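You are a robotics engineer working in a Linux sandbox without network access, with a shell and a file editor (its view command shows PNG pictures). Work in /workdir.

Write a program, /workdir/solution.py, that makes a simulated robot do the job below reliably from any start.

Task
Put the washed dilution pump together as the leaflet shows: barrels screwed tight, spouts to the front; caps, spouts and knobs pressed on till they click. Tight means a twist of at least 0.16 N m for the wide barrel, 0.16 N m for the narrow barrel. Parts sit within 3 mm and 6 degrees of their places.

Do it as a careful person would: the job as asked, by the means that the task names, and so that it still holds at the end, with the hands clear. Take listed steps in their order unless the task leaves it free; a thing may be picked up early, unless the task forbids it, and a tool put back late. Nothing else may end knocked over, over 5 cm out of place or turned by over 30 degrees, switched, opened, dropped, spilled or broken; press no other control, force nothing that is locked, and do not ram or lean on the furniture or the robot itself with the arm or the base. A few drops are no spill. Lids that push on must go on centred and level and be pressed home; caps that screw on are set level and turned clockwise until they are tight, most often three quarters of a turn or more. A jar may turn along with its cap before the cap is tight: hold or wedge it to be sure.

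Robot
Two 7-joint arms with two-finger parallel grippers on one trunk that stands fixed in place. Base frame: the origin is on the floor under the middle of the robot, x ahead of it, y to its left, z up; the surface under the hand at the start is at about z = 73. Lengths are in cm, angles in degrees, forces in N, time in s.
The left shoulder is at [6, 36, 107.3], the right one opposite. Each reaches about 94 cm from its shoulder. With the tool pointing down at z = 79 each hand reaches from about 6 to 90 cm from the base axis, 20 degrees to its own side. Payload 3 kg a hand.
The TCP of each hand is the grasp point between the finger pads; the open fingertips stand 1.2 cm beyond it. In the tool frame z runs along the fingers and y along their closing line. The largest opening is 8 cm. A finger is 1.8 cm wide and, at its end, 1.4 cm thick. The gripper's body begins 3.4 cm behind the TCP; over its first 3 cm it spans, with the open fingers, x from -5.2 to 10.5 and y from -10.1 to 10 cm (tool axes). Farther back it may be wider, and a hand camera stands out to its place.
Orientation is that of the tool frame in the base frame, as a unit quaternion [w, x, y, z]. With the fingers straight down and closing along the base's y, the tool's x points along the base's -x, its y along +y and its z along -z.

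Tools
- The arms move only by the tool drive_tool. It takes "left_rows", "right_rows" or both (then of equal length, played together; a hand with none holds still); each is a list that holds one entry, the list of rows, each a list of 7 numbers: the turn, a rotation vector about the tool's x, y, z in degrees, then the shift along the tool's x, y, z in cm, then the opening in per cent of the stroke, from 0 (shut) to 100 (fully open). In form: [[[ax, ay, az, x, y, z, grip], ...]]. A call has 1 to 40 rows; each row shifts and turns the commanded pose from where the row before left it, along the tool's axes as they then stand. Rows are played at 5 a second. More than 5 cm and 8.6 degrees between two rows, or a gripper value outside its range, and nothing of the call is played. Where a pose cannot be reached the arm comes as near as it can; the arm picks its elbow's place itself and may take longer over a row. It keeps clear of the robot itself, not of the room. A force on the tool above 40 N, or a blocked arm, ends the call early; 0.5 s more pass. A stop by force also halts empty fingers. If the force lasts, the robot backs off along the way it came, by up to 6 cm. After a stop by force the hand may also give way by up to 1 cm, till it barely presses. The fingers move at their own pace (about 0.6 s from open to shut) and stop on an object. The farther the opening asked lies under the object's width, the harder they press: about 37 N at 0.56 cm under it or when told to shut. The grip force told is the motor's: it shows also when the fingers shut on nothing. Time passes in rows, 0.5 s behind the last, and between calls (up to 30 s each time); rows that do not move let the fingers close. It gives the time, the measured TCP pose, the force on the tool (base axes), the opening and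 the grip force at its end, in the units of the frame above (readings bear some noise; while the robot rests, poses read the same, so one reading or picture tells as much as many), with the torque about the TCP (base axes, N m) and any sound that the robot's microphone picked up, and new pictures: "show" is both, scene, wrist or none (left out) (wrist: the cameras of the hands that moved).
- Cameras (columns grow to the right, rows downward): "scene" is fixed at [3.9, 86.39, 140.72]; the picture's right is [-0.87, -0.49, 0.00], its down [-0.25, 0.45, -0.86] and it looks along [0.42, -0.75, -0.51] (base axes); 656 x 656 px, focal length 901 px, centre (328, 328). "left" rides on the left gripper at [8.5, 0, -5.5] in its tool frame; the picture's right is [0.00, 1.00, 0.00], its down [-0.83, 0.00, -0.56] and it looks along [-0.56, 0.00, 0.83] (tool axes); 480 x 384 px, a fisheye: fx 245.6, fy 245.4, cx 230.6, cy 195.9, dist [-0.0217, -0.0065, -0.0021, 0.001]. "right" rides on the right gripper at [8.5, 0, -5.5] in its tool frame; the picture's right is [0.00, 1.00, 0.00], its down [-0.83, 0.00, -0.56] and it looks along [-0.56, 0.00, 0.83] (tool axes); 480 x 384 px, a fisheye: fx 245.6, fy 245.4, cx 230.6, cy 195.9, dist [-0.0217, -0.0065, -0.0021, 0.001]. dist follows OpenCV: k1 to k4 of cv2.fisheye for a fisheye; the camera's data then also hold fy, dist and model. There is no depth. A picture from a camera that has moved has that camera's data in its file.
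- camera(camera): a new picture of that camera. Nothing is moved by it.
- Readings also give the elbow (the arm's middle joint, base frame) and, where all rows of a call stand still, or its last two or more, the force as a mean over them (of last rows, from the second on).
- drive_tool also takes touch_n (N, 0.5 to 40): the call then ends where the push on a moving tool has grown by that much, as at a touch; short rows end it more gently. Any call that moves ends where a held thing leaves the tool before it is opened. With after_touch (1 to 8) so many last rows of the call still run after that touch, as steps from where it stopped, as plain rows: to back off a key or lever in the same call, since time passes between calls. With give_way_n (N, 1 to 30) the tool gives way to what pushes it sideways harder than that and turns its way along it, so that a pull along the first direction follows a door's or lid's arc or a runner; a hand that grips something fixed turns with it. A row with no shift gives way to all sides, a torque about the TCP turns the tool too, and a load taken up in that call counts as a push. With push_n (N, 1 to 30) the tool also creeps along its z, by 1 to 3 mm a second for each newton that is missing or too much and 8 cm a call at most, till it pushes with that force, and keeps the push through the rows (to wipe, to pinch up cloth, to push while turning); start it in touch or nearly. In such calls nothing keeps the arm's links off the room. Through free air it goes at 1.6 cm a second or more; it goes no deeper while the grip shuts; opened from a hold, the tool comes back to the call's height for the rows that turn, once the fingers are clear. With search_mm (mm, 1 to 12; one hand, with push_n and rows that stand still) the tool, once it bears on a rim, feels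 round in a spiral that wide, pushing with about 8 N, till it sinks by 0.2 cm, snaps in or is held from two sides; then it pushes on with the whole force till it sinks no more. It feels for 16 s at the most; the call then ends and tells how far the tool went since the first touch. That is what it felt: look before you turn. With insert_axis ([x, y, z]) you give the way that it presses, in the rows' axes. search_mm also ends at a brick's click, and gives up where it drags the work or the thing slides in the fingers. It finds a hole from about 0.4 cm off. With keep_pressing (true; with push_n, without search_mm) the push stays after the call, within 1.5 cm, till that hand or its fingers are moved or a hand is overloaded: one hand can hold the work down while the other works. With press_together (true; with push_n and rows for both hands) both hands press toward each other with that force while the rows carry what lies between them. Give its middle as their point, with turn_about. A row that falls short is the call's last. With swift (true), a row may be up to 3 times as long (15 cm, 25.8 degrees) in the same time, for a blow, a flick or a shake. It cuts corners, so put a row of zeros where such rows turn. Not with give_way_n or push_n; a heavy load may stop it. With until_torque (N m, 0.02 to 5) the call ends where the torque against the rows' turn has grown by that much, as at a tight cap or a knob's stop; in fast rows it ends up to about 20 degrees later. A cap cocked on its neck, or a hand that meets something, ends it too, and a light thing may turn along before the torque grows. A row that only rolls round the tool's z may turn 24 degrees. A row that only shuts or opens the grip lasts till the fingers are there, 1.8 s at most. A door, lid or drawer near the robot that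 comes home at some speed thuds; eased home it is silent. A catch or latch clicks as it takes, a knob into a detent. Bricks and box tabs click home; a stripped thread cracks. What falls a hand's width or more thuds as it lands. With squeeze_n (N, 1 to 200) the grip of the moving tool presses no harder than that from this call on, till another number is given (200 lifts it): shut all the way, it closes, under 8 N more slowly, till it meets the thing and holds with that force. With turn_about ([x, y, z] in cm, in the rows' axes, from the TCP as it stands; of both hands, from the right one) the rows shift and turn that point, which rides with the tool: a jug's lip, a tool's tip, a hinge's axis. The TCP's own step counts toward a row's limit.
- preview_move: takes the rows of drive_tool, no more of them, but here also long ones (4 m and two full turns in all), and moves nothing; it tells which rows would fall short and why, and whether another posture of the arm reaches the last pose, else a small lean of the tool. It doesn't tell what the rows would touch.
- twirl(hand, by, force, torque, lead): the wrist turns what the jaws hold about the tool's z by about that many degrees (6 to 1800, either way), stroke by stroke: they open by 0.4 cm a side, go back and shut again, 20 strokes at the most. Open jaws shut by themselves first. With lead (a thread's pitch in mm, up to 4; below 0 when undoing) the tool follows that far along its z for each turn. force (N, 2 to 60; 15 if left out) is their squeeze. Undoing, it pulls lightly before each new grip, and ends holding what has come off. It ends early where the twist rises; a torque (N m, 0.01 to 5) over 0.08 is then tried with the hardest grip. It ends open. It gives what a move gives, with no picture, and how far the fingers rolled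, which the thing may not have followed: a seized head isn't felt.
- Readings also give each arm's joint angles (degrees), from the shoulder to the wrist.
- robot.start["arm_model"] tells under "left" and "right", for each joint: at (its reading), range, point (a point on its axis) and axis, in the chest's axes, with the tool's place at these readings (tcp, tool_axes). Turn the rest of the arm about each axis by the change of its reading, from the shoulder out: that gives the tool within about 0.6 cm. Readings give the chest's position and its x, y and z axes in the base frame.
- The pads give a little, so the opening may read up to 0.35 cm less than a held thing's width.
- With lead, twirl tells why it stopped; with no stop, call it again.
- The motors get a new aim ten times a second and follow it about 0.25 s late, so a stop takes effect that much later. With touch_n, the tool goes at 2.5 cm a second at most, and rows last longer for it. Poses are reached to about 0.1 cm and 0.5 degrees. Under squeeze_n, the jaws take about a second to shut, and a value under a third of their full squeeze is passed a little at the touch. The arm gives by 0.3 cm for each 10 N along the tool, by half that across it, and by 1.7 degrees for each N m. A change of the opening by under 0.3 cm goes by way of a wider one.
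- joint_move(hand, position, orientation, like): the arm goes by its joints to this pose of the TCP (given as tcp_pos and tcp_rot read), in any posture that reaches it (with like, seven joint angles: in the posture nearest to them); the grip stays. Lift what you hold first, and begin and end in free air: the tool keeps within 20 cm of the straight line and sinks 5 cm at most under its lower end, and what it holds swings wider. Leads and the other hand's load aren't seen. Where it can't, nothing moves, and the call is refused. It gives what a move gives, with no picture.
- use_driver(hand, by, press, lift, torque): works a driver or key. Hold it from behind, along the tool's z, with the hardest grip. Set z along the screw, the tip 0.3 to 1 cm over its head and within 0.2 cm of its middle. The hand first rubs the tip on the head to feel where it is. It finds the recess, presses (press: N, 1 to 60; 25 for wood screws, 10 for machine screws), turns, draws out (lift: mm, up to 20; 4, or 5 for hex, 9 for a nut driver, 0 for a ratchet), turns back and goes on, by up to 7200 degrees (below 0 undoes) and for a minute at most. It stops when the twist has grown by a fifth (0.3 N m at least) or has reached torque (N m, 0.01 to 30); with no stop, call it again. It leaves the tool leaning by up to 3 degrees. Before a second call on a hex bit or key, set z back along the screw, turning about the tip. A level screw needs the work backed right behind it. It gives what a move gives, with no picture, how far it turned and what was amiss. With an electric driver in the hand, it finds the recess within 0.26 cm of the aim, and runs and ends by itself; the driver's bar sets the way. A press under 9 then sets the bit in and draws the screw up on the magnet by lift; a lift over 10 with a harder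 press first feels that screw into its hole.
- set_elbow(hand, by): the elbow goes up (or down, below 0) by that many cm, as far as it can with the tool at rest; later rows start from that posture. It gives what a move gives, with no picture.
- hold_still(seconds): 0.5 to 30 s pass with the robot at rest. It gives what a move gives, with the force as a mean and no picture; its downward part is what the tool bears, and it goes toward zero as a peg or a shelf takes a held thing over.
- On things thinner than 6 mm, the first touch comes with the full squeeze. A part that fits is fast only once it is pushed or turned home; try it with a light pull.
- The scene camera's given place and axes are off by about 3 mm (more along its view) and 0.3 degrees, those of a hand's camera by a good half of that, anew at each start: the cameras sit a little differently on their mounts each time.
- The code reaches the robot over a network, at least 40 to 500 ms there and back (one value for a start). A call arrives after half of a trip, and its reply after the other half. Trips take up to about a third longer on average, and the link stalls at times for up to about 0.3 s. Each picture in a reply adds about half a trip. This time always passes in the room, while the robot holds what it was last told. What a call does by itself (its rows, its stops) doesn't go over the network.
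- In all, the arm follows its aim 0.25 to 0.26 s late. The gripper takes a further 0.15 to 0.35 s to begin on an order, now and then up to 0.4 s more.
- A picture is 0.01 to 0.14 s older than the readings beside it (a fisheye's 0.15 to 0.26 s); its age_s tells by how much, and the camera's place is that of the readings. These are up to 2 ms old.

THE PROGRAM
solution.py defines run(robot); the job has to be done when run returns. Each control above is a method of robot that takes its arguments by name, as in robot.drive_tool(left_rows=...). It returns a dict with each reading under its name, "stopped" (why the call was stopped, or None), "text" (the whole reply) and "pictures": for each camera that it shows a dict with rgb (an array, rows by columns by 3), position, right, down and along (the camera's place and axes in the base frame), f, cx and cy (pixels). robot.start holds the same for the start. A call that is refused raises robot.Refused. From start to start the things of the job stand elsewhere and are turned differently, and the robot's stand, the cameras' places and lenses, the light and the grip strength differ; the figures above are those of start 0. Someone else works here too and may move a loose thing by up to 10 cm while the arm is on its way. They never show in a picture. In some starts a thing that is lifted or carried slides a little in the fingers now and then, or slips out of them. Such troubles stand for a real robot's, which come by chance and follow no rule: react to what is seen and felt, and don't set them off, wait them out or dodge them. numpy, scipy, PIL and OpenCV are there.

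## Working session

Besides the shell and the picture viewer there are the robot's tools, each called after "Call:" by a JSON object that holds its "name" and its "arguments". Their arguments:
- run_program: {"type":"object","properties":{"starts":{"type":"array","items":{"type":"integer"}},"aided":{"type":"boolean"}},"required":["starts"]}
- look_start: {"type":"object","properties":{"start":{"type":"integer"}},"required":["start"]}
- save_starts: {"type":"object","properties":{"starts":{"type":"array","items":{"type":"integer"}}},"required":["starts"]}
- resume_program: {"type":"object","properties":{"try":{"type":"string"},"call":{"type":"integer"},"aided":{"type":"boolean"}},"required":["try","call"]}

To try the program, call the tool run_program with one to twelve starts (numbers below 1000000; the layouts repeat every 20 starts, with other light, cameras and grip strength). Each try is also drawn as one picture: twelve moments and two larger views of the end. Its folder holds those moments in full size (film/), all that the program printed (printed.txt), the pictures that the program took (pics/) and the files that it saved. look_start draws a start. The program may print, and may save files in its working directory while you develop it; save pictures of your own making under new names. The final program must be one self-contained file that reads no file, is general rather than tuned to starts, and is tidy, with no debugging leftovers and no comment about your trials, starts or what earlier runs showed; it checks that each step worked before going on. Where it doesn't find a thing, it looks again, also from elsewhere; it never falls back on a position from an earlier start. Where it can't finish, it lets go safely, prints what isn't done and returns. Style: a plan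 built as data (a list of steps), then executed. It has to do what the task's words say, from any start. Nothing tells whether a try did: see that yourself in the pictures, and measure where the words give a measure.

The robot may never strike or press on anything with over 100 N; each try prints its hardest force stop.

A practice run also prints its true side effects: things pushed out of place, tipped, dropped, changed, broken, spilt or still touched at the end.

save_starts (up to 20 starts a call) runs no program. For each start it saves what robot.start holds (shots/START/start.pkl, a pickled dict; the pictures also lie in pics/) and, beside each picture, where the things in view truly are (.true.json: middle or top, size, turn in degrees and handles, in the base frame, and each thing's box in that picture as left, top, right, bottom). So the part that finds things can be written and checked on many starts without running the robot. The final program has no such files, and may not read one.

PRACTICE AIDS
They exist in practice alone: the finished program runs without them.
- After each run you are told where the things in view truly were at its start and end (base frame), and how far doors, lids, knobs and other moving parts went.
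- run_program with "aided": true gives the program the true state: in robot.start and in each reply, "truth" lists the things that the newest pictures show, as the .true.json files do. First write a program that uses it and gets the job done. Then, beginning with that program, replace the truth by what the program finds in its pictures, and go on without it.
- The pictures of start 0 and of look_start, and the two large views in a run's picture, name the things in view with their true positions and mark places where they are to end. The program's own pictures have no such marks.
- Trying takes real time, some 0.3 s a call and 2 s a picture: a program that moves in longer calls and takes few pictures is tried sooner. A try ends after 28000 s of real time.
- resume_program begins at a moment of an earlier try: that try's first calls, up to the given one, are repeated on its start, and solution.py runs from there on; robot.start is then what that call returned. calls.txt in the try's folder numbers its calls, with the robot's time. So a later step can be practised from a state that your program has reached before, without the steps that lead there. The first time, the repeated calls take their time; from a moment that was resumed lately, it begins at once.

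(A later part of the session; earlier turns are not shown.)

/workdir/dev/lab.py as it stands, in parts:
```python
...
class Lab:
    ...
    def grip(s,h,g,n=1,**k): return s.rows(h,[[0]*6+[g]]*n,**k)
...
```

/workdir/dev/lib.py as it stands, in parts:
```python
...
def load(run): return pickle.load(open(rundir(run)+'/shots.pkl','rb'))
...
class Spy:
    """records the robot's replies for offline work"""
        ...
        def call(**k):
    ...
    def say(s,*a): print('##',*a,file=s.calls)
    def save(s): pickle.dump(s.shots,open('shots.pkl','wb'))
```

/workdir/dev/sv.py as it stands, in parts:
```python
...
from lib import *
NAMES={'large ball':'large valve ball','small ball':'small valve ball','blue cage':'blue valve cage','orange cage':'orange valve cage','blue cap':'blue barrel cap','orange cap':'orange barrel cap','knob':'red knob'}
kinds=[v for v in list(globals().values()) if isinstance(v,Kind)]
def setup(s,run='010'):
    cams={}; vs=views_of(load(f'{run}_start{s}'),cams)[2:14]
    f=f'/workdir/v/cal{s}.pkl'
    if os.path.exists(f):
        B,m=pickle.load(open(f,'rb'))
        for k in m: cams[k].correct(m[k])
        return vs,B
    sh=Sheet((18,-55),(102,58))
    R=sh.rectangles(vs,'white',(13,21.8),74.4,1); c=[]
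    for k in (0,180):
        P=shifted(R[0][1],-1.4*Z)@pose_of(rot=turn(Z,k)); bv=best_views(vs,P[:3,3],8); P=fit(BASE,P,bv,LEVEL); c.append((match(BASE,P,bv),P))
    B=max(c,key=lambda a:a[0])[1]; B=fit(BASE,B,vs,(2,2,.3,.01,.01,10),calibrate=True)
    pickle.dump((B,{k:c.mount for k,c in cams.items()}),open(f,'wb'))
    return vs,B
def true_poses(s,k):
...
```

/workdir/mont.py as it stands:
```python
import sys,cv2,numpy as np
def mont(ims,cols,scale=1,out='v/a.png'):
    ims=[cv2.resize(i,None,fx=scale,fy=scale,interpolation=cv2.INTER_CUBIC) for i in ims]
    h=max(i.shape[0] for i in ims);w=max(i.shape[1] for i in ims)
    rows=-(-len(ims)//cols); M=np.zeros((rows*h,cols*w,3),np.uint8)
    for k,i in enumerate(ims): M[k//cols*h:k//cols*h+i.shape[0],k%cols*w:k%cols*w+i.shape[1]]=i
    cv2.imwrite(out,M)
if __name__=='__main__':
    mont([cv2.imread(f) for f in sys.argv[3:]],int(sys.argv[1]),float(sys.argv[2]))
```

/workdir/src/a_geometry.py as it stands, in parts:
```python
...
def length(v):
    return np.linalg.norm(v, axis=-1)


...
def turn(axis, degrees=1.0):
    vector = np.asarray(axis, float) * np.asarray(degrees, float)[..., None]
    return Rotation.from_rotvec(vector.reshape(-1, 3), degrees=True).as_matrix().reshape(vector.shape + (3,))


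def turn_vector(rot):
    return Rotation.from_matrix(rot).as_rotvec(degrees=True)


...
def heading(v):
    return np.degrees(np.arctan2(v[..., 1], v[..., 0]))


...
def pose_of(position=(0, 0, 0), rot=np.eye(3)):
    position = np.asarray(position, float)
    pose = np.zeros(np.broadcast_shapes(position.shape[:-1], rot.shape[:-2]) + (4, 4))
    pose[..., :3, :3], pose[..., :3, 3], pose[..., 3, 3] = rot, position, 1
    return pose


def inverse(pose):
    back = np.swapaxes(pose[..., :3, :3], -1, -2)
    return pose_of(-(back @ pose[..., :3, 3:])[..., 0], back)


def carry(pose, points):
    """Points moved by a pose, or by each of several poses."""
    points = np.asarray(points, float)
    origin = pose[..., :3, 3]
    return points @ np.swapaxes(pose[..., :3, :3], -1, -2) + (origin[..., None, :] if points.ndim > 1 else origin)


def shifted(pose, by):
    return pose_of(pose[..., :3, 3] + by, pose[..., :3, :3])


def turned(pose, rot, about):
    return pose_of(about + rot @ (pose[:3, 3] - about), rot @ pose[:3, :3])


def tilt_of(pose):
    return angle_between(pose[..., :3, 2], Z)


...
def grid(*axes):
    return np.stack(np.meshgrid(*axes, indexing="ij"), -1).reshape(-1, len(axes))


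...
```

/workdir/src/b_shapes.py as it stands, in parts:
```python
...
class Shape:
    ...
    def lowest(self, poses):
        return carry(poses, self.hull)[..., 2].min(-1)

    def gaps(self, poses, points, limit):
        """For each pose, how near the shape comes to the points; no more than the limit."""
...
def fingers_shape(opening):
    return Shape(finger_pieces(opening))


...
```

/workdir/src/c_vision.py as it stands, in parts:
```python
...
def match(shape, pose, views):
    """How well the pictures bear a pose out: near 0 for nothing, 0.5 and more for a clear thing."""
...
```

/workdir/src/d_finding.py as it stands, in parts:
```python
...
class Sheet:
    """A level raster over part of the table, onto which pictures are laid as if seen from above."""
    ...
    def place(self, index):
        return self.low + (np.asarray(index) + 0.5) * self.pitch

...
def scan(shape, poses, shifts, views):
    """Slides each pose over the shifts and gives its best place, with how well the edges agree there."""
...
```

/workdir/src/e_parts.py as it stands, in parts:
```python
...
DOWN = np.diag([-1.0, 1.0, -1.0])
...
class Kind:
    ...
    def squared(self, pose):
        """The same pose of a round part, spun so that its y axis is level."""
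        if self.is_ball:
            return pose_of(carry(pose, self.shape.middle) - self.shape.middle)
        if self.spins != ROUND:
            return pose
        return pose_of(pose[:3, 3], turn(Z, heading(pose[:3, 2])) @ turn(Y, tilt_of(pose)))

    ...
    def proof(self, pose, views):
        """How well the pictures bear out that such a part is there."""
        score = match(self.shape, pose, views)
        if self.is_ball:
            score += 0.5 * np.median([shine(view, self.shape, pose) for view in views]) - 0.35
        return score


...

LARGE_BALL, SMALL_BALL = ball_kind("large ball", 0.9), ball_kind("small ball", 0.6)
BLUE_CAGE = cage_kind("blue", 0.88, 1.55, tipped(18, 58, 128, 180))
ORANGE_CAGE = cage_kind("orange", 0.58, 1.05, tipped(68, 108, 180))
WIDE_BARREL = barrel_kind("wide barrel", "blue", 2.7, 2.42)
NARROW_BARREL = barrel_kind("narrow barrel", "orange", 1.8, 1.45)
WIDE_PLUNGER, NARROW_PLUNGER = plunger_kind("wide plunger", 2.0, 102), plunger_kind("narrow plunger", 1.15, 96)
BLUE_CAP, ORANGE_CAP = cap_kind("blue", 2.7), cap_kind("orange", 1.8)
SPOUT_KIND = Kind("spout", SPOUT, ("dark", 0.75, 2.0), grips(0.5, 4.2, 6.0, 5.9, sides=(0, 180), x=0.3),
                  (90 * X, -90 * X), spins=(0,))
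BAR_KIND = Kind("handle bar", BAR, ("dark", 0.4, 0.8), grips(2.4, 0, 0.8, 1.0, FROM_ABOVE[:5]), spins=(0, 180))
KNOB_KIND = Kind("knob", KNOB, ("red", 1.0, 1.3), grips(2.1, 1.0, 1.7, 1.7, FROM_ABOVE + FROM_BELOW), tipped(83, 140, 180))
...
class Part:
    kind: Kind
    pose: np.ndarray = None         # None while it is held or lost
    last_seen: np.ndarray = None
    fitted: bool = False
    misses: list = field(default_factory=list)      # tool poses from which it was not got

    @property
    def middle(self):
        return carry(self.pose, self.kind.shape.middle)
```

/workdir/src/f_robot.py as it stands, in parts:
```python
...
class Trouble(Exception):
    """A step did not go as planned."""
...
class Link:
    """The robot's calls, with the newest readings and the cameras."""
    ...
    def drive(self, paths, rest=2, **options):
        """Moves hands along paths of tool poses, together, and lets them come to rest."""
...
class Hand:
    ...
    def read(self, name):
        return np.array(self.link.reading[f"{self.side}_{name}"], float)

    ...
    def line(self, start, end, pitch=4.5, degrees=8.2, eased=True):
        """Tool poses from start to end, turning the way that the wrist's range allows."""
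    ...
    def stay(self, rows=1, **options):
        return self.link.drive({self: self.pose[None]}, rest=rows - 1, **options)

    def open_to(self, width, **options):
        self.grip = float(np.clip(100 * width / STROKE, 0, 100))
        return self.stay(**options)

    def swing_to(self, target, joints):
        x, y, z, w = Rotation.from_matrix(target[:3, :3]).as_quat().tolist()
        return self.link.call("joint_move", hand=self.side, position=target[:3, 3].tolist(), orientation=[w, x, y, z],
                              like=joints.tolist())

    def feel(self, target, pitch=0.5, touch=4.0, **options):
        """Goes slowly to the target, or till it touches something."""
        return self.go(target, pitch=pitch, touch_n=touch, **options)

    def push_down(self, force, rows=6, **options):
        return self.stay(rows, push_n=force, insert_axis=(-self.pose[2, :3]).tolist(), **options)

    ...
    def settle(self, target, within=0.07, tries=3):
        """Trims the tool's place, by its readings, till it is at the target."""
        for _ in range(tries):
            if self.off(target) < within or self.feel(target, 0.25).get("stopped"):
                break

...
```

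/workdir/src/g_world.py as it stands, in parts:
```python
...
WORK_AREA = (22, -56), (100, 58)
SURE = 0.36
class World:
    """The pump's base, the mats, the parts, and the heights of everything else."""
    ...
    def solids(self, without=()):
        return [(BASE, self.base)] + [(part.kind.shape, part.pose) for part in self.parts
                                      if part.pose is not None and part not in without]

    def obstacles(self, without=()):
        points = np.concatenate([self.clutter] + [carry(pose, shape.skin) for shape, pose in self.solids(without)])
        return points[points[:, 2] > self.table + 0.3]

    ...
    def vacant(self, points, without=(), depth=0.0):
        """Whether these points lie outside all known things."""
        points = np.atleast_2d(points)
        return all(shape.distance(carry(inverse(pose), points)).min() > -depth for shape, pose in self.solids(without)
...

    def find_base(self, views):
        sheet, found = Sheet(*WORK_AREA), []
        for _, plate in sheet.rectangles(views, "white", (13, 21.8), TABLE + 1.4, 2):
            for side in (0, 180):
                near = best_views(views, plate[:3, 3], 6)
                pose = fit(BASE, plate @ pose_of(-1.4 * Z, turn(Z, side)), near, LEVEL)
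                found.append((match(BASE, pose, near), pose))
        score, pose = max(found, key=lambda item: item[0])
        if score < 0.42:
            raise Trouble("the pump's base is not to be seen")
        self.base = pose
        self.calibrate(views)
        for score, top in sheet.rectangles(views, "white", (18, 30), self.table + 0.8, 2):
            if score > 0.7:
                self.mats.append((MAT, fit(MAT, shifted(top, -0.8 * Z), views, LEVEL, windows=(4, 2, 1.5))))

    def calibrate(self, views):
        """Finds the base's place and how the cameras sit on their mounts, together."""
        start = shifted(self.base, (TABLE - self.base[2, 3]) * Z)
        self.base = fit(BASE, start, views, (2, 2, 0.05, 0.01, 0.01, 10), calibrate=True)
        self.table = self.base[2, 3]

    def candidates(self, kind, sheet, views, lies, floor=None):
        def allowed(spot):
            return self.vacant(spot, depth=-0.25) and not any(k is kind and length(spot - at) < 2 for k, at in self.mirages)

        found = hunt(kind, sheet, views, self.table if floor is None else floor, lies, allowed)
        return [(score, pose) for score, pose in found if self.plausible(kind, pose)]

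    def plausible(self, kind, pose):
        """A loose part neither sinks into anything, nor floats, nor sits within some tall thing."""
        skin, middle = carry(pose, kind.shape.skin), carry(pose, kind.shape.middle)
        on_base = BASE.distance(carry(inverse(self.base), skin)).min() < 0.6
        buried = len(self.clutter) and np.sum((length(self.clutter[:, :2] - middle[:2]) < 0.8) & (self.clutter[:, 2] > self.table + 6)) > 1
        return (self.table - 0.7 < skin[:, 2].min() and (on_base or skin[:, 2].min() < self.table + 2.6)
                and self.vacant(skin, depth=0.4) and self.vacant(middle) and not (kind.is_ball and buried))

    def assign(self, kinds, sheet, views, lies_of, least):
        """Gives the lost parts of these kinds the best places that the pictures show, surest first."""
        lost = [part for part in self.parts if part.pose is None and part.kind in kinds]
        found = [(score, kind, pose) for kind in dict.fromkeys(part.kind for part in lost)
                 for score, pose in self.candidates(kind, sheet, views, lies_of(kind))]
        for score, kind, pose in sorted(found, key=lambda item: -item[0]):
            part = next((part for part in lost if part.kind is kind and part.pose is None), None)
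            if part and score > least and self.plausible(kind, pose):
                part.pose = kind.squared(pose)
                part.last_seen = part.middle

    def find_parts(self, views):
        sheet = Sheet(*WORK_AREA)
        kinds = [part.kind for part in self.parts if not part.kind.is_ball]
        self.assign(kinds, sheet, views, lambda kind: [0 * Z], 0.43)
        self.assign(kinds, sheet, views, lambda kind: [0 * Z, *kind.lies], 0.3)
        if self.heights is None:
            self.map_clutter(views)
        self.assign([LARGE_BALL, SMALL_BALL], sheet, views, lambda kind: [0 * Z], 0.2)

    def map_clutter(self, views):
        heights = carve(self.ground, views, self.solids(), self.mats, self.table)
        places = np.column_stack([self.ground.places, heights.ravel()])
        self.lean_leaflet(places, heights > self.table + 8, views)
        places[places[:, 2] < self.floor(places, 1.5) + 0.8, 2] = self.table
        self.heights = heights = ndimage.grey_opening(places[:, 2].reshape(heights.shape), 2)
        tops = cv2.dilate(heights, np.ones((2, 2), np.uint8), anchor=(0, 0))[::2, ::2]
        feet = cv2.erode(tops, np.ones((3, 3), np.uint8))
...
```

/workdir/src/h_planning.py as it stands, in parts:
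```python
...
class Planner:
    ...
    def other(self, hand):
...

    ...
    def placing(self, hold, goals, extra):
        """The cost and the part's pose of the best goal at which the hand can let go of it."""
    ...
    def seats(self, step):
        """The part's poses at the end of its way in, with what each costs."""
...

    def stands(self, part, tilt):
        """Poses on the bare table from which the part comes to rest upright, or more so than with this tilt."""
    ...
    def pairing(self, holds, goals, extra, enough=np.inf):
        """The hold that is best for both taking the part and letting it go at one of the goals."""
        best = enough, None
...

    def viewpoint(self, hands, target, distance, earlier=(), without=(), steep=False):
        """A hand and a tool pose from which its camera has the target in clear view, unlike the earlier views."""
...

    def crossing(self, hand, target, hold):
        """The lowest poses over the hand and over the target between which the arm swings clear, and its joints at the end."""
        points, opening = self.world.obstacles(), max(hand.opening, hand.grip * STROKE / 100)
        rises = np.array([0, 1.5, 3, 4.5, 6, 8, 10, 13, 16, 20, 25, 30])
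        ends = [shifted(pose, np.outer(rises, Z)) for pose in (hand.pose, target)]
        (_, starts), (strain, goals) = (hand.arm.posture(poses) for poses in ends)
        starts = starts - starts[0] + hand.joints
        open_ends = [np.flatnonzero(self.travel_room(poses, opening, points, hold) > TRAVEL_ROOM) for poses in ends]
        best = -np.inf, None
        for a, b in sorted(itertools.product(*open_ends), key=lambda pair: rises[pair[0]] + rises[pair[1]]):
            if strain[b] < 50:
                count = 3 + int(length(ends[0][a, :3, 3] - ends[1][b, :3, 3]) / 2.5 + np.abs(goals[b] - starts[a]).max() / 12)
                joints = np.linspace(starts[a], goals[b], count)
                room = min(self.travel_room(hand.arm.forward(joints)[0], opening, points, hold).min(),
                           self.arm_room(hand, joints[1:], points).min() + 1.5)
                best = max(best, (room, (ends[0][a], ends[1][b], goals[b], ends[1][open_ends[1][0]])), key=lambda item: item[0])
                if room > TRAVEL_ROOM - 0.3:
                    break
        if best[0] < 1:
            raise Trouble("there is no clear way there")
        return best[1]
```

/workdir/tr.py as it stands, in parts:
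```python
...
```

```bash
cd /workdir; python3 - <<'EOF'
def sub(f,a,b,n=1):
    s=open(f).read(); assert s.count(a)>=1,(f,a); open(f,'w').write(s.replace(a,b,n))
g='src/g_world.py'
sub(g,'''    def obstacles(self, without=()):
        points = np.concatenate([self.clutter] + [carry(pose, shape.skin) for shape, pose in self.solids(without)])
''','''    def obstacles(self, without=(), bold=False):
        """Points on everything that stands on the table. Bold leaves out low things, whose heights are rough."""
        clutter = self.clutter[self.clutter[:, 2] > self.table + 3.5] if bold else self.clutter
        points = np.concatenate([clutter - 0.4 * Z] + [carry(pose, shape.skin) for shape, pose in self.solids(without)])
''')
sub(g,'''        self.base = pose
        self.calibrate(views)
        for score''','''        self.move_base(pose)
        self.calibrate(views)
        self.mats = []
        for score''')
sub(g,'''        self.base = fit(BASE, start, views, (2, 2, 0.05, 0.01, 0.01, 10), calibrate=True)
        self.table = self.base[2, 3]
''','''        self.move_base(fit(BASE, start, views, (2, 2, 0.05, 0.01, 0.01, 10), calibrate=True))
        self.table = self.base[2, 3]

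    def move_base(self, pose):
        for part in self.parts:
            if part.fitted:
                part.pose = pose @ inverse(self.base) @ part.pose
        self.base = pose

    def follow_base(self, views):
        """Checks that the base is where it was, or near; it is loose on the table."""
        pose = fit(BASE, self.base, views, (0.5, 0.5, 0.01, 0.01, 0.01, 3), windows=(7, 5, 3, 2, 1.5))
        score = match(BASE, pose, views)
        if score > 0.25 and score > match(BASE, self.base, views) + 0.08:
            self.move_base(pose)
        return score > 0.25
''')
sub(g,'''                and self.vacant(skin, depth=0.4) and self.vacant(middle) and not (kind.is_ball and buried))
''','''                and self.vacant(skin, depth=0.4) and self.vacant(middle) and not (kind.is_ball and buried)
                and kind.shape.gaps(pose[None], np.concatenate([carry(at, shape.skin) for shape, at in self.solids()]), 0)[0] > -0.4)

    def put(self, part, pose):
        """Notes where a part is, and strikes what had been mapped there as something unknown."""
        part.pose = part.kind.squared(pose)
        part.last_seen = part.middle
        self.clutter = self.clutter[part.kind.shape.distance(carry(inverse(part.pose), self.clutter)) > 1.5]

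    def recognise(self, part, views, span):
        """Finds the part, however it lies, in close views of the place where it was last seen."""
        part.pose, centre = None, part.last_seen
        twin = next((p for p in self.parts if p is not part and p.kind.is_ball and part.kind.is_ball and not p.fitted), None)
        sheet = Sheet(centre - span, centre + span, 0.125 if span < 6 else 0.25)
        near_base = BASE.distance(carry(inverse(self.base), centre[None]))[0] < span
        found = []
        for kind in [part.kind] + ([twin.kind] if twin else []):
            for floor in (self.table, self.table + 5.0)[:1 + int(near_base and span > 6)]:
                for _, pose in self.candidates(kind, sheet, views, [0 * Z, *kind.lies], floor)[:3]:
                    pose = fit(kind.shape, pose, views, (0.5, 0.5, 0.5, 10, 10, 20))
                    found.append((kind.proof(pose, views), kind, pose))
        found = [item for item in found if item[0] > SURE and self.plausible(*item[1:])]
        if found:
            _, kind, pose = max(found, key=lambda item: item[0] - 0.004 * length(item[2][:2, 3] - centre[:2]))
            if kind is not part.kind:
                part.last_seen = centre if twin.pose is None else twin.last_seen
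            self.put(part if kind is part.kind else twin, pose)
        return part.pose is not None
''')
sub(g,'''                part.pose = kind.squared(pose)
                part.last_seen = part.middle

    def find_parts(self, views):
        sheet = Sheet(*WORK_AREA)
        kinds = [part.kind for part in self.parts if not part.kind.is_ball]''','''                self.put(part, pose)

    def find_parts(self, views):
        sheet = Sheet(*WORK_AREA)
        kinds = [part.kind for part in self.parts if not part.kind.is_ball]''')
EOF
cat > src/i_skills.py <<'EOF'


# ----------------------------------------------------------------------------- doing the work

# For each look over the table: the cameras' x, the left one's y, the right one's y, the hands' turn and their lean.
SURVEY = ((34, 38, -8, 0, 15), (34, 14, -32, 0, 15), (56, 14, -32, 0, 15),
          (56, 38, -8, 0, 15), (78, 38, -8, 170, 25), (78, 14, -32, 170, 25))
SURVEY_HEIGHT = 105.0
TIGHT = 0.25                # N m, with a margin over what counts as tight
THREAD = 3.0                # mm a turn
ATTEMPTS = 12


class Fitter:
    """Carries out the steps of the plan, one hand at a time."""

    def __init__(self, robot, plan):
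        self.link = Link(robot)
        self.hands = self.link.hands
        self.world = World([step.kind for step in plan])
        self.planner = Planner(self.world, self.hands)
        self.hold, self.overview = None, []

    # ---- getting about

    def check(self, hand, reply, target=None):
        """Raises if the move lost the part, was stopped or fell short."""
        if self.hold and self.hold.hand is hand and hand.opening < min(0.6 * self.hold.grip.width, self.hold.grip.width - 0.2):
            part, self.hold = self.hold.part, None
            part.last_seen, part.misses = np.array([*hand.pose[:2, 3], self.world.table + 1]), []
            part.dropped = True
            raise Trouble(f"the {part.kind.name} slipped from the fingers")
        if target is not None and hand.off(target) > 1.0:
            raise Trouble(f"the {hand.side} hand did not get there: {reply.get('stopped')}")

    def cross(self, hand, target):
        hold = self.hold if self.hold and self.hold.hand is hand else None
        top, over, joints, low = self.planner.crossing(hand, target, hold)
        if hand.off(top) > 0.5:
            self.check(hand, hand.go(top, pitch=3.0, rest=0))
        self.check(hand, hand.swing_to(over, joints), over)
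        if hand.off(low) > 1.0:
            self.check(hand, hand.go(low, pitch=3.0, rest=1), low)
        if hand.off(target) > 1.0:
            self.check(hand, hand.feel(target), target)

    def park(self, hand):
        if hand.off(self.planner.parks[hand]) > 3:
            self.cross(hand, self.planner.parks[hand])

    def travel(self, hand, target):
        self.park(self.planner.other(hand))
        self.cross(hand, target)

    def rise(self, hand, slowly, height, **options):
        """Goes straight up, slowly at first."""
        start = hand.pose
        middle = shifted(start, slowly * Z)
        path = [hand.line(start, middle, 0.6, eased=False)] + [hand.line(middle, shifted(start, height * Z), 2.0)] * (height > slowly)
        return self.link.drive({hand: np.concatenate(path)}, **options)

    # ---- looking

    def snap(self, hand):
        return self.link.views(hand.stay(show="wrist"))[0]

    def look(self, hands, target, distance, earlier=(), **options):
        hand, tool = self.planner.viewpoint(hands, target, distance, earlier, **options)
        self.travel(hand, tool)
        return hand, self.snap(hand)

    def survey(self):
        """Looks over the whole table with both hands and finds what is on it."""
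        left, right = self.hands
        self.link.drive({hand: hand.path([shifted(hand.pose, max(0.1, SURVEY_HEIGHT - hand.pose[2, 3]) * Z)]) for hand in self.hands}, rest=0)
        self.overview = []
        for x, left_y, right_y, yaw, lean in SURVEY:
            paths = {}
            for hand, y, side in ((left, left_y, -1), (right, right_y, 1)):
                rot = turn(Z, side * yaw) @ DOWN @ turn(Y, lean)
                paths[hand] = hand.path([pose_of((*((x, y, 0) - rot @ LENS)[:2], SURVEY_HEIGHT), rot)])
            self.overview += self.link.views(self.link.drive(paths, show="wrist"))
        for part in self.world.parts:
            if not part.fitted:
                part.pose = None
        self.world.heights = None
        self.world.find_base(self.overview)
        self.world.find_parts(self.overview)
        for hand in (right, left):
            self.park(hand)

    def study_base(self, hands, count):
        """Takes close views of the base, for its place and for the cameras' mounts."""
        views = []
        for hand in hands:
            own = []
            for _ in range(count):
                own.append(self.look([hand], carry(self.world.base, 5 * Z), 21, own)[1])
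            views += own
        return views

    def locate(self, part):
        """Looks closely at the place where the part was last seen, and round it."""
        views, hands = [], self.hands
        for distance in (28, 26, 22, 20) if part.dropped else (21, 19, 26):
            hand, view = self.look(hands, part.last_seen, distance, views, without=[part])
            views, hands = views[-1:] + [view], [hand]
            if len(views) > 1 and any(self.world.recognise(part, views, span) for span in (4, 18 if part.dropped else 13)):
                if max(length(view.eye - part.middle) for view in views) < 27 or distance <= 20:
                    break
        if part.pose is None:
            self.world.mirages.append((part.kind, part.last_seen))
            part.last_seen = None
            raise Trouble(f"the {part.kind.name} is not where it was")
        part.dropped = False
        return views

    def seek(self, part):
        """Picks the next likeliest place of a lost part: from the last look over the table, else from a new one."""
        self.world.assign([part.kind], Sheet(*WORK_AREA), self.overview, lambda kind: [0 * Z, *kind.lies], 0.2)
        if part.last_seen is None:
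            self.world.mirages = []
            self.survey()
        if part.last_seen is None:
            raise Trouble(f"the {part.kind.name} is nowhere to be seen")

    def measure(self, view):
        """Finds how the held part sits in the fingers, and tells how far that is from what was thought."""
        hold, shape = self.hold, self.hold.part.kind.shape
        before, axes = view.tool @ hold.inside, view.tool[:3, :3]
        slid = [turned(before, turn(axes[:, 1], angle), view.tool[:3, 3]) for angle in range(-30, 31, 6)]
        shifts = grid(np.linspace(-0.9, 0.9, 13), [0], np.linspace(-0.6, 1.5, 15)) @ axes.T
        poses = [fit(shape, pose, [view], (0.15, 0.03, 0.15, 0.7, 5, 0.7), axes) for pose in (before, scan(shape, slid, shifts, [view])[0][1])]
        pose = poses[int(match(shape, poses[1], [view]) > match(shape, poses[0], [view]) + 0.1)]
        if hold.part.kind.is_ball:
            pose = shifted(before, carry(pose, shape.middle) - carry(before, shape.middle))
        hold.inside = inverse(view.tool) @ pose
        return length(carry(pose, shape.hull) - carry(before, shape.hull)).max()

    # ---- taking and putting

    def take(self, hold, views):
        hand, part, shape = hold.hand, hold.part, hold.part.kind.shape
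        top = carry(part.pose, shape.hull)[:, 2].max()
        part.misses.append(hold.tool)
        self.travel(hand, shifted(hold.tool, (top + TRAVEL_ROOM + 0.2 - fingers_shape(STROKE).lowest(hold.tool)) * Z))
        view = self.link.views(hand.open_to(hold.grip.opening, rows=2, show="wrist"))[0]
        pose = fit(shape, part.pose, views + [view], (0.3, 0.3, 0.3, 3, 3, 3), windows=(4, 3, 2, 1.5))
        if part.kind.proof(pose, [view]) < 0.15:
            part.misses.pop()
            raise Trouble(f"the {part.kind.name} has been moved")
        tool = shifted(hold.tool, (carry(pose, shape.middle) - part.middle) * (1, 1, 0))
        if not hand.feel(tool).get("stopped"):
            hand.settle(tool, within=0.12, tries=2)
        if hand.off(tool) < 0.5:
            hand.open_to(0)
        if hand.off(tool) > 0.5 or not -0.45 < hand.opening - hold.grip.width < 0.3:
            hand.open_to(hold.grip.opening)
            self.rise(hand, 3, 3)
            raise Trouble(f"the fingers did not get the {part.kind.name}")
        hold.inside = shifted(hold.inside, (tool[:3, 3] - hand.pose[:3, 3]) @ tool[:3, :3] * (1, 0, 1))
        self.hold, part.pose = hold, None
        self.check(hand, self.rise(hand, 1.8, 3))

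    def let_go(self):
        hold, self.hold = self.hold, None
        hold.hand.open_to(hold.grip.opening, rows=2)
        self.world.put(hold.part, hold.hand.pose @ hold.inside)

    def approach(self, goals_of, headroom):
        """Brings the held part over the best of some goals, checks it there by eye, and gives the tool's pose at the goal."""
        hold = self.hold
        for _ in range(3):
            _, goal = self.planner.placing(hold, *goals_of())
            if goal is None:
                break
            self.travel(hold.hand, shifted(goal, (headroom(goal) + TRAVEL_ROOM + 0.3) * Z) @ inverse(hold.inside))
            view = self.snap(hold.hand)
            self.check(hold.hand, {})
            if self.measure(view) < 0.6:
                return goal, view
        raise Trouble(f"the {hold.part.kind.name} can't be put there as it is held")

    def stand_down(self, tilt=180):
        """Puts the held part on a free spot of the table, as upright as the hold allows."""
        hand, part = self.hold.hand, self.hold.part
        goal, _ = self.approach(lambda: self.planner.stands(part, tilt), lambda goal: 0)
        self.check(hand, hand.feel(shifted(goal, -0.15 * Z) @ inverse(self.hold.inside), pitch=0.3, touch=3))
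        self.let_go()
        part.misses = []
        self.rise(hand, 4, 4)

    def sink(self, step, tool):
        """Lowers the part into its place, feeling for the way in wherever it is held up. Tells whether it is in."""
        hand = self.hold.hand
        above = shifted(tool, max(0, step.mouth + 0.4 - step.entry) * Z)
        if not hand.feel(above).get("stopped"):
            hand.settle(above)
        for _ in range(4):
            deepest = shifted(hand.pose, (tool[2, 3] - step.overtravel - hand.pose[2, 3]) * Z)
            reply = hand.feel(deepest, pitch=0.3, touch=3)
            self.check(hand, reply)
            left = hand.pose[2, 3] - tool[2, 3]
            if left < 0.45 and step.finish != "screw":
                return True
            self.check(hand, hand.push_down(8, rows=3, search_mm=4))
            sunk = left - (hand.pose[2, 3] - tool[2, 3])
            if left - sunk < 0.45 or sunk < 0.15:
                return abs(left - sunk) < 0.45
        return False

    def insert(self, step):
        hand = self.hold.hand
        for _ in range(3):
            base = self.world.base
            goal, view = self.approach(lambda: self.planner.seats(step), lambda goal: max(0, step.mouth - step.entry))
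            if not self.world.follow_base([view]):
                self.refind_base(hand)
                continue
            tool = self.world.base @ inverse(base) @ goal @ inverse(self.hold.inside)
            self.link.clicked = False
            if self.sink(step, tool):
                return
            height = tool[2, 3] + step.mouth - step.entry + 1 - hand.pose[2, 3]
            self.check(hand, self.rise(hand, max(height, 1), max(height, 1)))
        raise Trouble(f"the {step.kind.name} would not go in")

    def refind_base(self, hand):
        views = []
        for _ in range(3):
            views.append(self.look([hand], carry(self.world.base, 5 * Z), 34, views)[1])
        self.world.find_base(views, near=True)

    def click(self, step):
        hand = self.hold.hand
        for force in (12, 20, 30):
            if not self.link.clicked:
                hand.push_down(force)
        hand.open_to(self.hold.grip.opening, rows=2)
        for _ in range(2):
            if not self.link.clicked:
                self.rise(hand, 0.3, 0.3)
                hand.open_to(0)
                hand.push_down(30, rows=8)
                hand.open_to(self.hold.grip.opening, rows=2)
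        self.let_go()
        if not self.link.clicked:
            raise Trouble(f"the {step.kind.name} did not click")

    def screw(self, step):
        hold, hand = self.hold, self.hold.hand
        barrel = self.world.base @ step.entered
        along = inverse(hand.pose) @ barrel
        if length(along[:2, 3]) > 0.2 or tilt_of(along) < 178:
            self.let_go()
            hold.part.pose = barrel
            upright = [h for h in self.planner.holds(hold.part) if h.hand is hand and tilt_of(h.inside) > 179 and h.inside[2, 3] > 5]
            if not upright:
                raise Trouble(f"the {step.kind.name} can't be gripped from above")
            self.rise(hand, 3, 3)
            self.travel(hand, shifted(upright[0].tool, 5 * Z))
            hand.open_to(upright[0].grip.opening)
            hand.feel(upright[0].tool)
            hand.settle(upright[0].tool)
            hand.open_to(0)
        hand.push_down(5, rows=3)
        self.hold, hold.part.pose, rolled = None, barrel, 0.0
        for _ in range(2):
            reply = self.link.call("twirl", hand=hand.side, by=1300, force=30, torque=TIGHT, lead=THREAD)
            rolled += float(reply.get("fingers rolled") or 0)
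            hand.grip = 100 * hand.opening / STROKE
            if "rose to the torque" in reply["text"]:
                if rolled > 700:
                    return
                self.link.call("twirl", hand=hand.side, by=-rolled - 90, force=30, lead=-THREAD)
                hand.open_to(hold.grip.opening)
                break
        raise Trouble(f"the {step.kind.name} did not come tight")

    def inspect(self, step, hand):
        """Draws back from the part and checks by eye that it sits in its place."""
        view = self.link.views(self.rise(hand, 3, 7, show="wrist"))[0]
        if step.kind.is_ball:
            view = self.look([hand], carry(self.world.base @ step.home, 2 * Z), 19, steep=True)[1]
        self.world.follow_base([view])
        return self.world.seated(step, view)

    # ---- one step

    def attempt(self, step, part):
        if part.last_seen is None:
            self.seek(part)
        views = self.locate(part)
        holds, tilt = self.planner.holds(part), tilt_of(part.pose)
        for hold in holds:
            hold.cost += 2.0 * (hold.hand.off(self.planner.parks[hold.hand]) < 3)
        holds.sort(key=lambda hold: hold.cost)
        cost, hold = self.planner.pairing(holds, *self.planner.seats(step))
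        detour = self.planner.pairing(holds, *self.planner.stands(part, tilt), cost - 14)[1] if cost > 18 else None
        if not (hold or detour):
            part.misses += [shifted(part.pose, 50 * Z)] * 3
            raise Trouble(f"there is no room to take the {part.kind.name}")
        self.take(detour or hold, views)
        if detour:
            self.stand_down(tilt)
            return False
        self.insert(step)
        {"screw": self.screw, "click": self.click, "rest": lambda step: self.let_go()}[step.finish](step)
        if not self.inspect(step, hold.hand):
            raise Trouble(f"the {part.kind.name} does not sit in its place")
        part.pose, part.fitted = self.world.base @ step.home, True
        return True

    def free_hand(self):
        """Puts down what is held, on the table if there is any way to."""
        if self.hold:
            try:
                self.stand_down()
            except Trouble as trouble:
                print(f"  {trouble}")

    def carry_out(self, step):
        for _ in range(ATTEMPTS):
            loose = [part for part in self.world.parts if part.kind is step.kind and not part.fitted]
            part = min(loose, key=lambda part: (part.last_seen is None, len(part.misses)))
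            try:
                if self.attempt(step, part):
                    return True
            except Trouble as trouble:
                print(f"  {trouble}")
                self.free_hand()
        return False

    def prepare(self):
        self.survey()
        self.world.calibrate(self.overview + self.study_base(self.hands[::-1], 3))

    def finish(self):
        self.free_hand()
        for hand in self.hands:
            self.park(hand)
EOF
cat > src/j_plan.py <<'EOF'


# ----------------------------------------------------------------------------- the plan

@dataclass(frozen=True)
class Step:
    """One part's way into the pump. Heights are those of its foot over the table."""
    kind: Kind
    place: tuple            # x and y in the base's frame
    mouth: float            # where it first meets the pump
    entry: float            # how far down the hand takes it
    seat: float             # where it ends
    finish: str = "rest"    # rest, screw or click
    play: float = 0.0       # how much higher it may be let go
    yaw: float = 0.0

    @property
    def entered(self):
        return pose_of((*self.place, self.entry), turn(Z, self.yaw))

    @property
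    def home(self):
        return pose_of((*self.place, self.seat), turn(Z, self.yaw))

    @property
    def overtravel(self):
        return 0.0 if self.play else 0.35


WIDE, NARROW = (1.7, 4.5), (1.7, -4.5)

PLAN = [
    Step(LARGE_BALL, WIDE, mouth=6.2, entry=6.0, seat=3.0, play=0.9),
    Step(SMALL_BALL, NARROW, mouth=6.2, entry=6.3, seat=3.3, play=0.9),
    Step(BLUE_CAGE, WIDE, mouth=6.2, entry=5.0, seat=5.0),
    Step(ORANGE_CAGE, NARROW, mouth=6.2, entry=5.0, seat=5.0),
    Step(WIDE_BARREL, WIDE, mouth=7.7, entry=5.9, seat=5.0, finish="screw"),
    Step(NARROW_BARREL, NARROW, mouth=7.7, entry=5.9, seat=5.0, finish="screw"),
    Step(WIDE_PLUNGER, WIDE, mouth=13.5, entry=7.8, seat=7.7, play=1.2),
    Step(NARROW_PLUNGER, NARROW, mouth=13.5, entry=7.8, seat=7.7, play=1.2),
    Step(BLUE_CAP, WIDE, mouth=17.05, entry=12.7, seat=12.7, finish="click"),
    Step(ORANGE_CAP, NARROW, mouth=17.05, entry=12.7, seat=12.7, finish="click"),
    Step(SPOUT_KIND, (-3.7, 4.5), mouth=5.0, entry=3.85, seat=3.85, finish="click", yaw=180),
    Step(SPOUT_KIND, (-3.7, -4.5), mouth=5.0, entry=3.85, seat=3.85, finish="click", yaw=180),
    Step(BAR_KIND, (1.7, 0.0), mouth=17.05, entry=15.2, seat=15.2, yaw=90),
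    Step(KNOB_KIND, WIDE, mouth=17.05, entry=16.0, seat=16.0, finish="click"),
    Step(KNOB_KIND, NARROW, mouth=17.05, entry=16.0, seat=16.0, finish="click"),
]


def run(robot):
    fitter, left = Fitter(robot, PLAN), list(PLAN)
    try:
        fitter.prepare()
        while left and fitter.carry_out(left[0]):
            print(f"{left.pop(0).kind.name}: in place")
        fitter.finish()
    except Trouble as trouble:
        print(trouble)
    print("not done: " + ", ".join(step.kind.name for step in left) if left else "the pump is put together")
EOF
python3 - <<'EOF'
def sub(f,a,b,n=1):
    s=open(f).read(); assert s.count(a)>=1,(f,a); open(f,'w').write(s.replace(a,b,n))
g='/workdir/src/g_world.py'
sub(g,'''    def find_base(self, views):
        sheet, found''','''    def find_base(self, views, near=False):
        sheet, found''')
sub(g,'''        self.move_base(pose)
        self.calibrate(views)
''','''        self.move_base(pose)
        if near:
            return
        self.calibrate(views)
''')
sub(g,'''    def candidates(self''','''    def seated(self, step, view):
        return True

    def candidates(self''')
sub('/workdir/src/e_parts.py','''    fitted: bool = False
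''','''    fitted: bool = False
    dropped: bool = False
''')
EOF
cat > dev/hooks.py <<'EOF'
# development hooks: logging against the truth
NAMES={'large ball':'large valve ball','small ball':'small valve ball','blue cage':'blue valve cage','orange cage':'orange valve cage','blue cap':'blue barrel cap','orange cap':'orange barrel cap','knob':'red knob'}
import traceback, resource, builtins
def dev_run(robot, stop=None, go=None):
    spy=Spy(robot); say=spy.say; log=open('log.txt','w',buffering=1); records=[]
    def out(*a):
        s=' '.join(str(x) for x in a); builtins.print(f"[{spy.n} t{spy.last['clock']:.0f}]",s,file=log); say(s)
    globals()['print']=out
    def err(kind,pose):
        r=spy.shots[-1]; mid=carry(pose,kind.shape.middle)
        c=[t for t in r.get('truth') or [] if t['name']==NAMES.get(kind.name,kind.name)]
        if not c: return f'at {mid} tilt {tilt_of(pose):.0f}'
        t=min(c,key=lambda t:length(t['centre']-mid)); return f"at {mid} err {mid-t['centre']} tilt {tilt_of(pose):.0f}/{t['tilt']}"
    def idx(views): return [v.shot for v in views]
    def wrap_(cls,name,after):
        f=getattr(cls,name)
        def g(self,*a,**k):
            t=time.process_time(); r=f(self,*a,**k); after(self,r,time.process_time()-t,*a,**k); return r
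        setattr(cls,name,g)
    def views(self,r,t,reply):
        for v in r: v.shot=(len(spy.shots)-1,[h for h in self.cameras if self.cameras[h] is v.camera][0])
    wrap_(Link,'views',views)
    def rec(self,r,t,part,vs,span):
        records.append(('recognise',part.kind.name,idx(vs),span,part.last_seen,part.pose))
        out('  recognise',part.kind.name,span,f'{t:.1f}s',idx(vs),(err(part.kind,part.pose),round(part.kind.proof(part.pose,vs),2)) if r else 'NO')
    wrap_(World,'recognise',rec)
    def parts(self,r,t,vs):
        out(f'  survey {t:.0f}s base',self.base[:3,3],f'{heading(self.base[:3,0]):.1f}',len(self.clutter),'; '.join(p.kind.name+(' LOST' if p.pose is None else f' {p.middle[0]:.0f},{p.middle[1]:.0f}') for p in self.parts if not p.fitted))
    wrap_(World,'find_parts',parts)
    wrap_(World,'calibrate',lambda self,r,t,vs: out('  calibrate',self.base[:3,3],f'{heading(self.base[:3,0]):.2f}',*[c.mount for c in {id(v.camera):v.camera for v in vs}.values()]))
    fb=World.follow_base
    def follow(self,vs):
        b=self.base; m=match(BASE,b,vs); r=fb(self,vs); records.append(('base',idx(vs),b,self.base))
        if self.base is not b or not r or m<.35: out(f'  base {m:.2f}->{match(BASE,self.base,vs):.2f}',r,self.base[:3,3]-b[:3,3],idx(vs))
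        return r
    World.follow_base=follow
    def seated(self,r,t,step,v):
        records.append(('seated',PLAN.index(step),idx([v]),self.base)); P=self.base@step.home
        out('  seated',r,idx([v]),f'{step.kind.proof(P,[v]):.2f}',err(step.kind,P))
    wrap_(World,'seated',seated)
    me=Fitter.measure
    def measure(self,v):
        b=self.hold.inside; r=me(self,v); h=self.hold; k=h.part.kind; records.append(('measure',k.name,idx([v]),b,h.inside))
        out(f'  in hand {r:.2f}',idx([v]),carry(h.inside,k.shape.middle)-carry(b,k.shape.middle),np.round(turn_vector(h.inside[:3,:3]@b[:3,:3].T),1),f'{match(k.shape,v.tool@h.inside,[v]):.2f}',err(k,v.tool@h.inside)); return r
    Fitter.measure=measure
    ta=Fitter.take
    def take(self,h,vs):
        out('  take',h.hand.side,f'cost {h.cost:.1f} tilt {180-tilt_of(h.tool):.0f} yaw {h.hand.arm.yaw(h.tool):.0f} pitch {180-tilt_of(h.inside):.0f} w {h.grip.width}',h.tool[:3,3]); return ta(self,h,vs)
    Fitter.take=take
    wrap_(Fitter,'sink',lambda self,r,t,step,tool: out('  sink',r,self.hold.hand.pose[:3,3]-tool[:3,3],f'tilt {180-tilt_of(tool):.0f}','click' if self.link.clicked else ''))
    wrap_(Planner,'holds',lambda self,r,t,part: t>3 and out(f'  holds {t:.1f}s',len(r)))
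    wrap_(Planner,'pairing',lambda self,r,t,*a: (t>3 or r[0]>12) and out(f'  pairing {t:.1f}s {r[0]:.1f}',r[1] is not None))
    wrap_(Planner,'crossing',lambda self,r,t,*a: t>2 and out(f'  crossing {t:.1f}s'))
    F=[]; init=Fitter.__init__
    def init_(self,*a): init(self,*a); F.append(self)
    Fitter.__init__=init_
    def state():
        f=F[0]; w=f.world
        return dict(base=w.base,table=w.table,mats=[m[1] for m in w.mats],clutter=w.clutter,heights=w.heights,parts=[(p.pose,p.last_seen,p.fitted,p.dropped) for p in w.parts],mounts={h:c.mount for h,c in f.link.cameras.items()},call=spy.n,grips=[h.grip for h in f.hands],shot=len(spy.shots))
    states=[]; co=Fitter.carry_out
    def carry_out(self,step):
        states.append(state()); pickle.dump((states,records),open('states.pkl','wb'))
        if os.path.exists('/workdir/STOP') or stop is not None and PLAN.index(step)>=stop: raise Trouble('stopped for development')
        return co(self,step)
    Fitter.carry_out=carry_out
    at=Fitter.attempt
    def attempt(self,step,part):
        if os.path.exists('/workdir/STOP') or os.path.exists('STOP'): raise SystemError('stopped')
        spy.save(); return at(self,step,part)
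    Fitter.attempt=attempt
    try: (go or run)(spy)
    except Exception: out(traceback.format_exc())
    if F and F[0].world.base is not None: states.append(state())
    pickle.dump((states,records),open('states.pkl','wb'))
    spy.camera(camera='scene'); spy.save(); out('cpu',round(time.process_time()),'MB',resource.getrusage(0).ru_maxrss//1000)
EOF
cat > dev/mk.sh <<'EOF'
#!/bin/bash
# development version of solution.py; $1 = extra arguments of dev_run
cat > /workdir/solution.py <<EOT
import os; os.environ['OMP_NUM_THREADS']=os.environ['OPENBLAS_NUM_THREADS']='1'
def run(robot):
    G={'__name__':'__main__'}
    exec(open('/workdir/dev/lib.py').read(),G); exec(compile(open('/workdir/dev/hooks.py').read(),'hooks','exec'),G)
    G['cv2'].setNumThreads(1); G['dev_run'](robot,$1)
EOT
rm -f /workdir/STOP
EOF
chmod +x dev/mk.sh
cat > t.py <<'EOF'
import sys; sys.path.insert(0,'dev')
from sv import *
class Fake:
    Refused=Exception
    def __init__(s,st): s.start=st
for s in map(int,sys.argv[1:]):
    S=load(f'010_start{s}'); F=Fitter(Fake(S[0]),PLAN); W=F.world; P=F.planner
    W.base,m0,m1,W.clutter,W.heights,poses=pickle.load(open(f'v/world{s}.pkl','rb')); W.mats=[(MAT,m0),(MAT,m1)]
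    used={}
    for p in W.parts:
        tp=true_poses(s,p.kind); k=used.get(p.kind,0); used[p.kind]=k+1
        if k<len(tp): W.put(p,tp[k])
    for step,p in zip(PLAN,W.parts):
        if p.pose is None: print('none',p.kind.name); continue
        t=time.time(); h,tool=P.viewpoint(F.hands,p.middle,21,without=[p]); t1=time.time()
        holds=P.holds(p); t2=time.time(); c,hold=P.pairing(holds,*P.seats(step)); t3=time.time()
        d=P.pairing(holds,*P.stands(p,tilt_of(p.pose)),c-14) if c>18 else (0,None); t4=time.time()
        H=d[1] or hold
        txt=''
        if H:
            g=P.placing(H,*(P.stands(p,tilt_of(p.pose)) if d[1] else P.seats(step)))[1]; T=g@inverse(H.inside)
            cr=P.crossing(H.hand,shifted(H.tool,8*Z),None)
            txt=f'{H.hand.side} pick {H.cost:.1f} tilt {180-tilt_of(H.tool):.0f} seat tilt {180-tilt_of(T):.0f} {tilt_of(g):.0f} z {T[2,3]:.1f} cross {cr[0][2,3]:.0f} {cr[1][2,3]:.0f}'
        print(s,p.kind.name,p.middle,len(holds),f'{c:.1f} {d[0]:.1f}',txt,f'| {t1-t:.1f} {t2-t1:.1f} {t3-t2:.1f} {t4-t3:.1f} {time.time()-t4:.1f}')
        p.pose,p.fitted=W.base@step.home,True
EOF
OMP_NUM_THREADS=1 python3 t.py 0 18
```

```text
0 large ball [28.8 16.4 73.9] 10 2.4 0.0 right pick 0.0 tilt 0 seat tilt 0 0 z 81.0 cross 99 82 | 0.3 0.7 0.5 0.0 0.3
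0 small ball [ 65.4 -14.4  74.4] 2 10.7 0.0 left pick 9.2 tilt 15 seat tilt 15 0 z 81.1 cross 109 88 | 0.4 0.5 0.3 0.0 0.3
0 blue cage [41.3  9.  74.3] 18 0.2 0.0 right pick 0.0 tilt 0 seat tilt 0 0 z 81.1 cross 99 84 | 0.3 1.7 0.1 0.0 0.3
0 orange cage [77.49  8.49 74.3 ] 15 0.2 0.0 left pick 0.0 tilt 0 seat tilt 0 0 z 81.1 cross 109 84 | 0.5 1.9 0.1 0.0 0.2
0 wide barrel [59.5 14.8 78. ] 14 0.0 0.0 left pick 0.0 tilt 0 seat tilt 0 0 z 86.4 cross 109 89 | 0.4 1.7 0.1 0.0 0.2
0 narrow barrel [ 76.2 -18.6  78. ] 9 0.0 0.0 right pick 0.0 tilt 0 seat tilt 0 0 z 86.4 cross 99 89 | 0.4 1.3 0.1 0.0 0.2
0 wide plunger [34.2  4.6 77.7] 14 0.9 0.0 right pick 0.0 tilt 0 seat tilt 0 0 z 88.5 cross 99 88 | 0.3 1.2 0.3 0.0 0.3
0 narrow plunger [ 67.67 -18.    78.5 ] 13 0.9 0.0 right pick 0.0 tilt 0 seat tilt 0 0 z 88.5 cross 99 89 | 0.4 1.3 0.1 0.0 0.3
0 blue cap [70.  16.5 73.6] 5 7.1 0.0 left pick 0.0 tilt 0 seat tilt 0 0 z 87.1 cross 109 82 | 0.4 0.8 0.4 0.0 0.2
0 orange cap [69.8  1.2 74.4] 10 7.0 0.0 left pick 3.0 tilt 30 seat tilt 30 0 z 87.3 cross 109 83 | 0.4 1.2 0.7 0.0 0.2
0 spout [60.  26.3 77.2] 15 4.3 0.0 left pick 3.0 tilt 30 seat tilt 30 0 z 82.8 cross 109 88 | 0.3 1.4 0.2 0.0 0.2
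0 spout [ 77.8 -10.1  77.2] 8 inf inf  | 0.4 1.3 0.1 0.0 0.0
0 handle bar [ 71.7 -24.3  75.2] 4 4.7 0.0 right pick 4.7 tilt 0 seat tilt 0 0 z 89.4 cross 99 90 | 0.4 0.5 0.1 0.0 0.2
0 knob [55.2 41.9 73.9] 0 inf inf  | 0.4 0.3 0.0 0.0 0.0
0 knob [68.98 -5.09 74.7 ] 10 1.8 0.0 left pick 1.5 tilt 15 seat tilt 15 0 z 90.7 cross 109 83 | 0.5 1.4 0.4 0.0 0.2
18 large ball [67.5 -5.9 73.9] 8 4.2 0.0 left pick 0.7 tilt 0 seat tilt 0 0 z 80.9 cross 107 82 | 0.3 0.8 0.9 0.0 0.3
18 small ball [58.4 -6.3 73.6] 8 3.9 0.0 left pick 2.1 tilt 0 seat tilt 0 0 z 81.2 cross 107 82 | 0.3 0.7 0.3 0.0 0.3
18 blue cage [85.1 -4.7 75.1] 3 10.1 0.0 right pick 8.2 tilt 30 seat tilt 30 0 z 81.0 cross 107 88 | 0.3 2.0 0.2 0.0 0.2
18 orange cage [62.47 -1.4  74.3 ] 18 0.2 0.0 left pick 0.0 tilt 0 seat tilt 0 0 z 81.0 cross 107 84 | 0.3 2.0 0.2 0.0 0.3
18 wide barrel [ 74.8 -10.8  78. ] 13 1.6 0.0 left pick 1.6 tilt 15 seat tilt 15 0 z 86.4 cross 107 89 | 0.3 1.4 0.3 0.0 0.2
18 narrow barrel [59.2 25.  78. ] 12 0.0 0.0 left pick 0.0 tilt 0 seat tilt 0 0 z 86.4 cross 107 89 | 0.3 1.3 0.1 0.0 0.2
18 wide plunger [ 86.  -35.7  78. ] 7 6.3 0.0 right pick 4.5 tilt 30 seat tilt 30 0 z 88.7 cross 107 90 | 0.3 1.2 0.8 0.0 0.3
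18 narrow plunger [67.  23.8 78.5] 11 0.9 0.0 left pick 0.0 tilt 0 seat tilt 0 0 z 88.4 cross 107 89 | 0.3 1.5 0.2 0.0 0.3
18 blue cap [ 74.2 -29.1  74.4] 4 9.1 0.0 right pick 5.1 tilt 30 seat tilt 30 0 z 87.3 cross 107 83 | 0.3 0.8 0.3 0.0 0.2
18 orange cap [55.7  1.  73.6] 2 7.4 0.0 left pick 4.7 tilt 0 seat tilt 0 0 z 87.8 cross 107 83 | 0.4 0.2 0.2 0.0 0.2
18 spout [ 75.  -21.3  77.2] 12 inf 4.2 right pick 0.0 tilt 0 seat tilt 0 0 z 78.9 cross 107 88 | 0.3 1.6 0.3 0.9 0.3
18 spout [57.5 15.2 77.2] 16 inf 4.9 left pick 0.7 tilt 0 seat tilt 0 0 z 78.9 cross 107 88 | 0.4 1.7 0.4 0.9 0.3
18 handle bar [62.5 29.8 75.2] 4 6.4 0.0 left pick 6.4 tilt 0 seat tilt 0 0 z 89.4 cross 107 100 | 0.4 0.5 0.1 0.0 0.2
18 knob [73.4  1.6 73.9] 0 inf inf  | 0.5 0.2 0.0 0.2 0.0
18 knob [73.87  5.01 74.2 ] 0 inf inf  | 0.5 1.4 0.0 0.0 0.0
```

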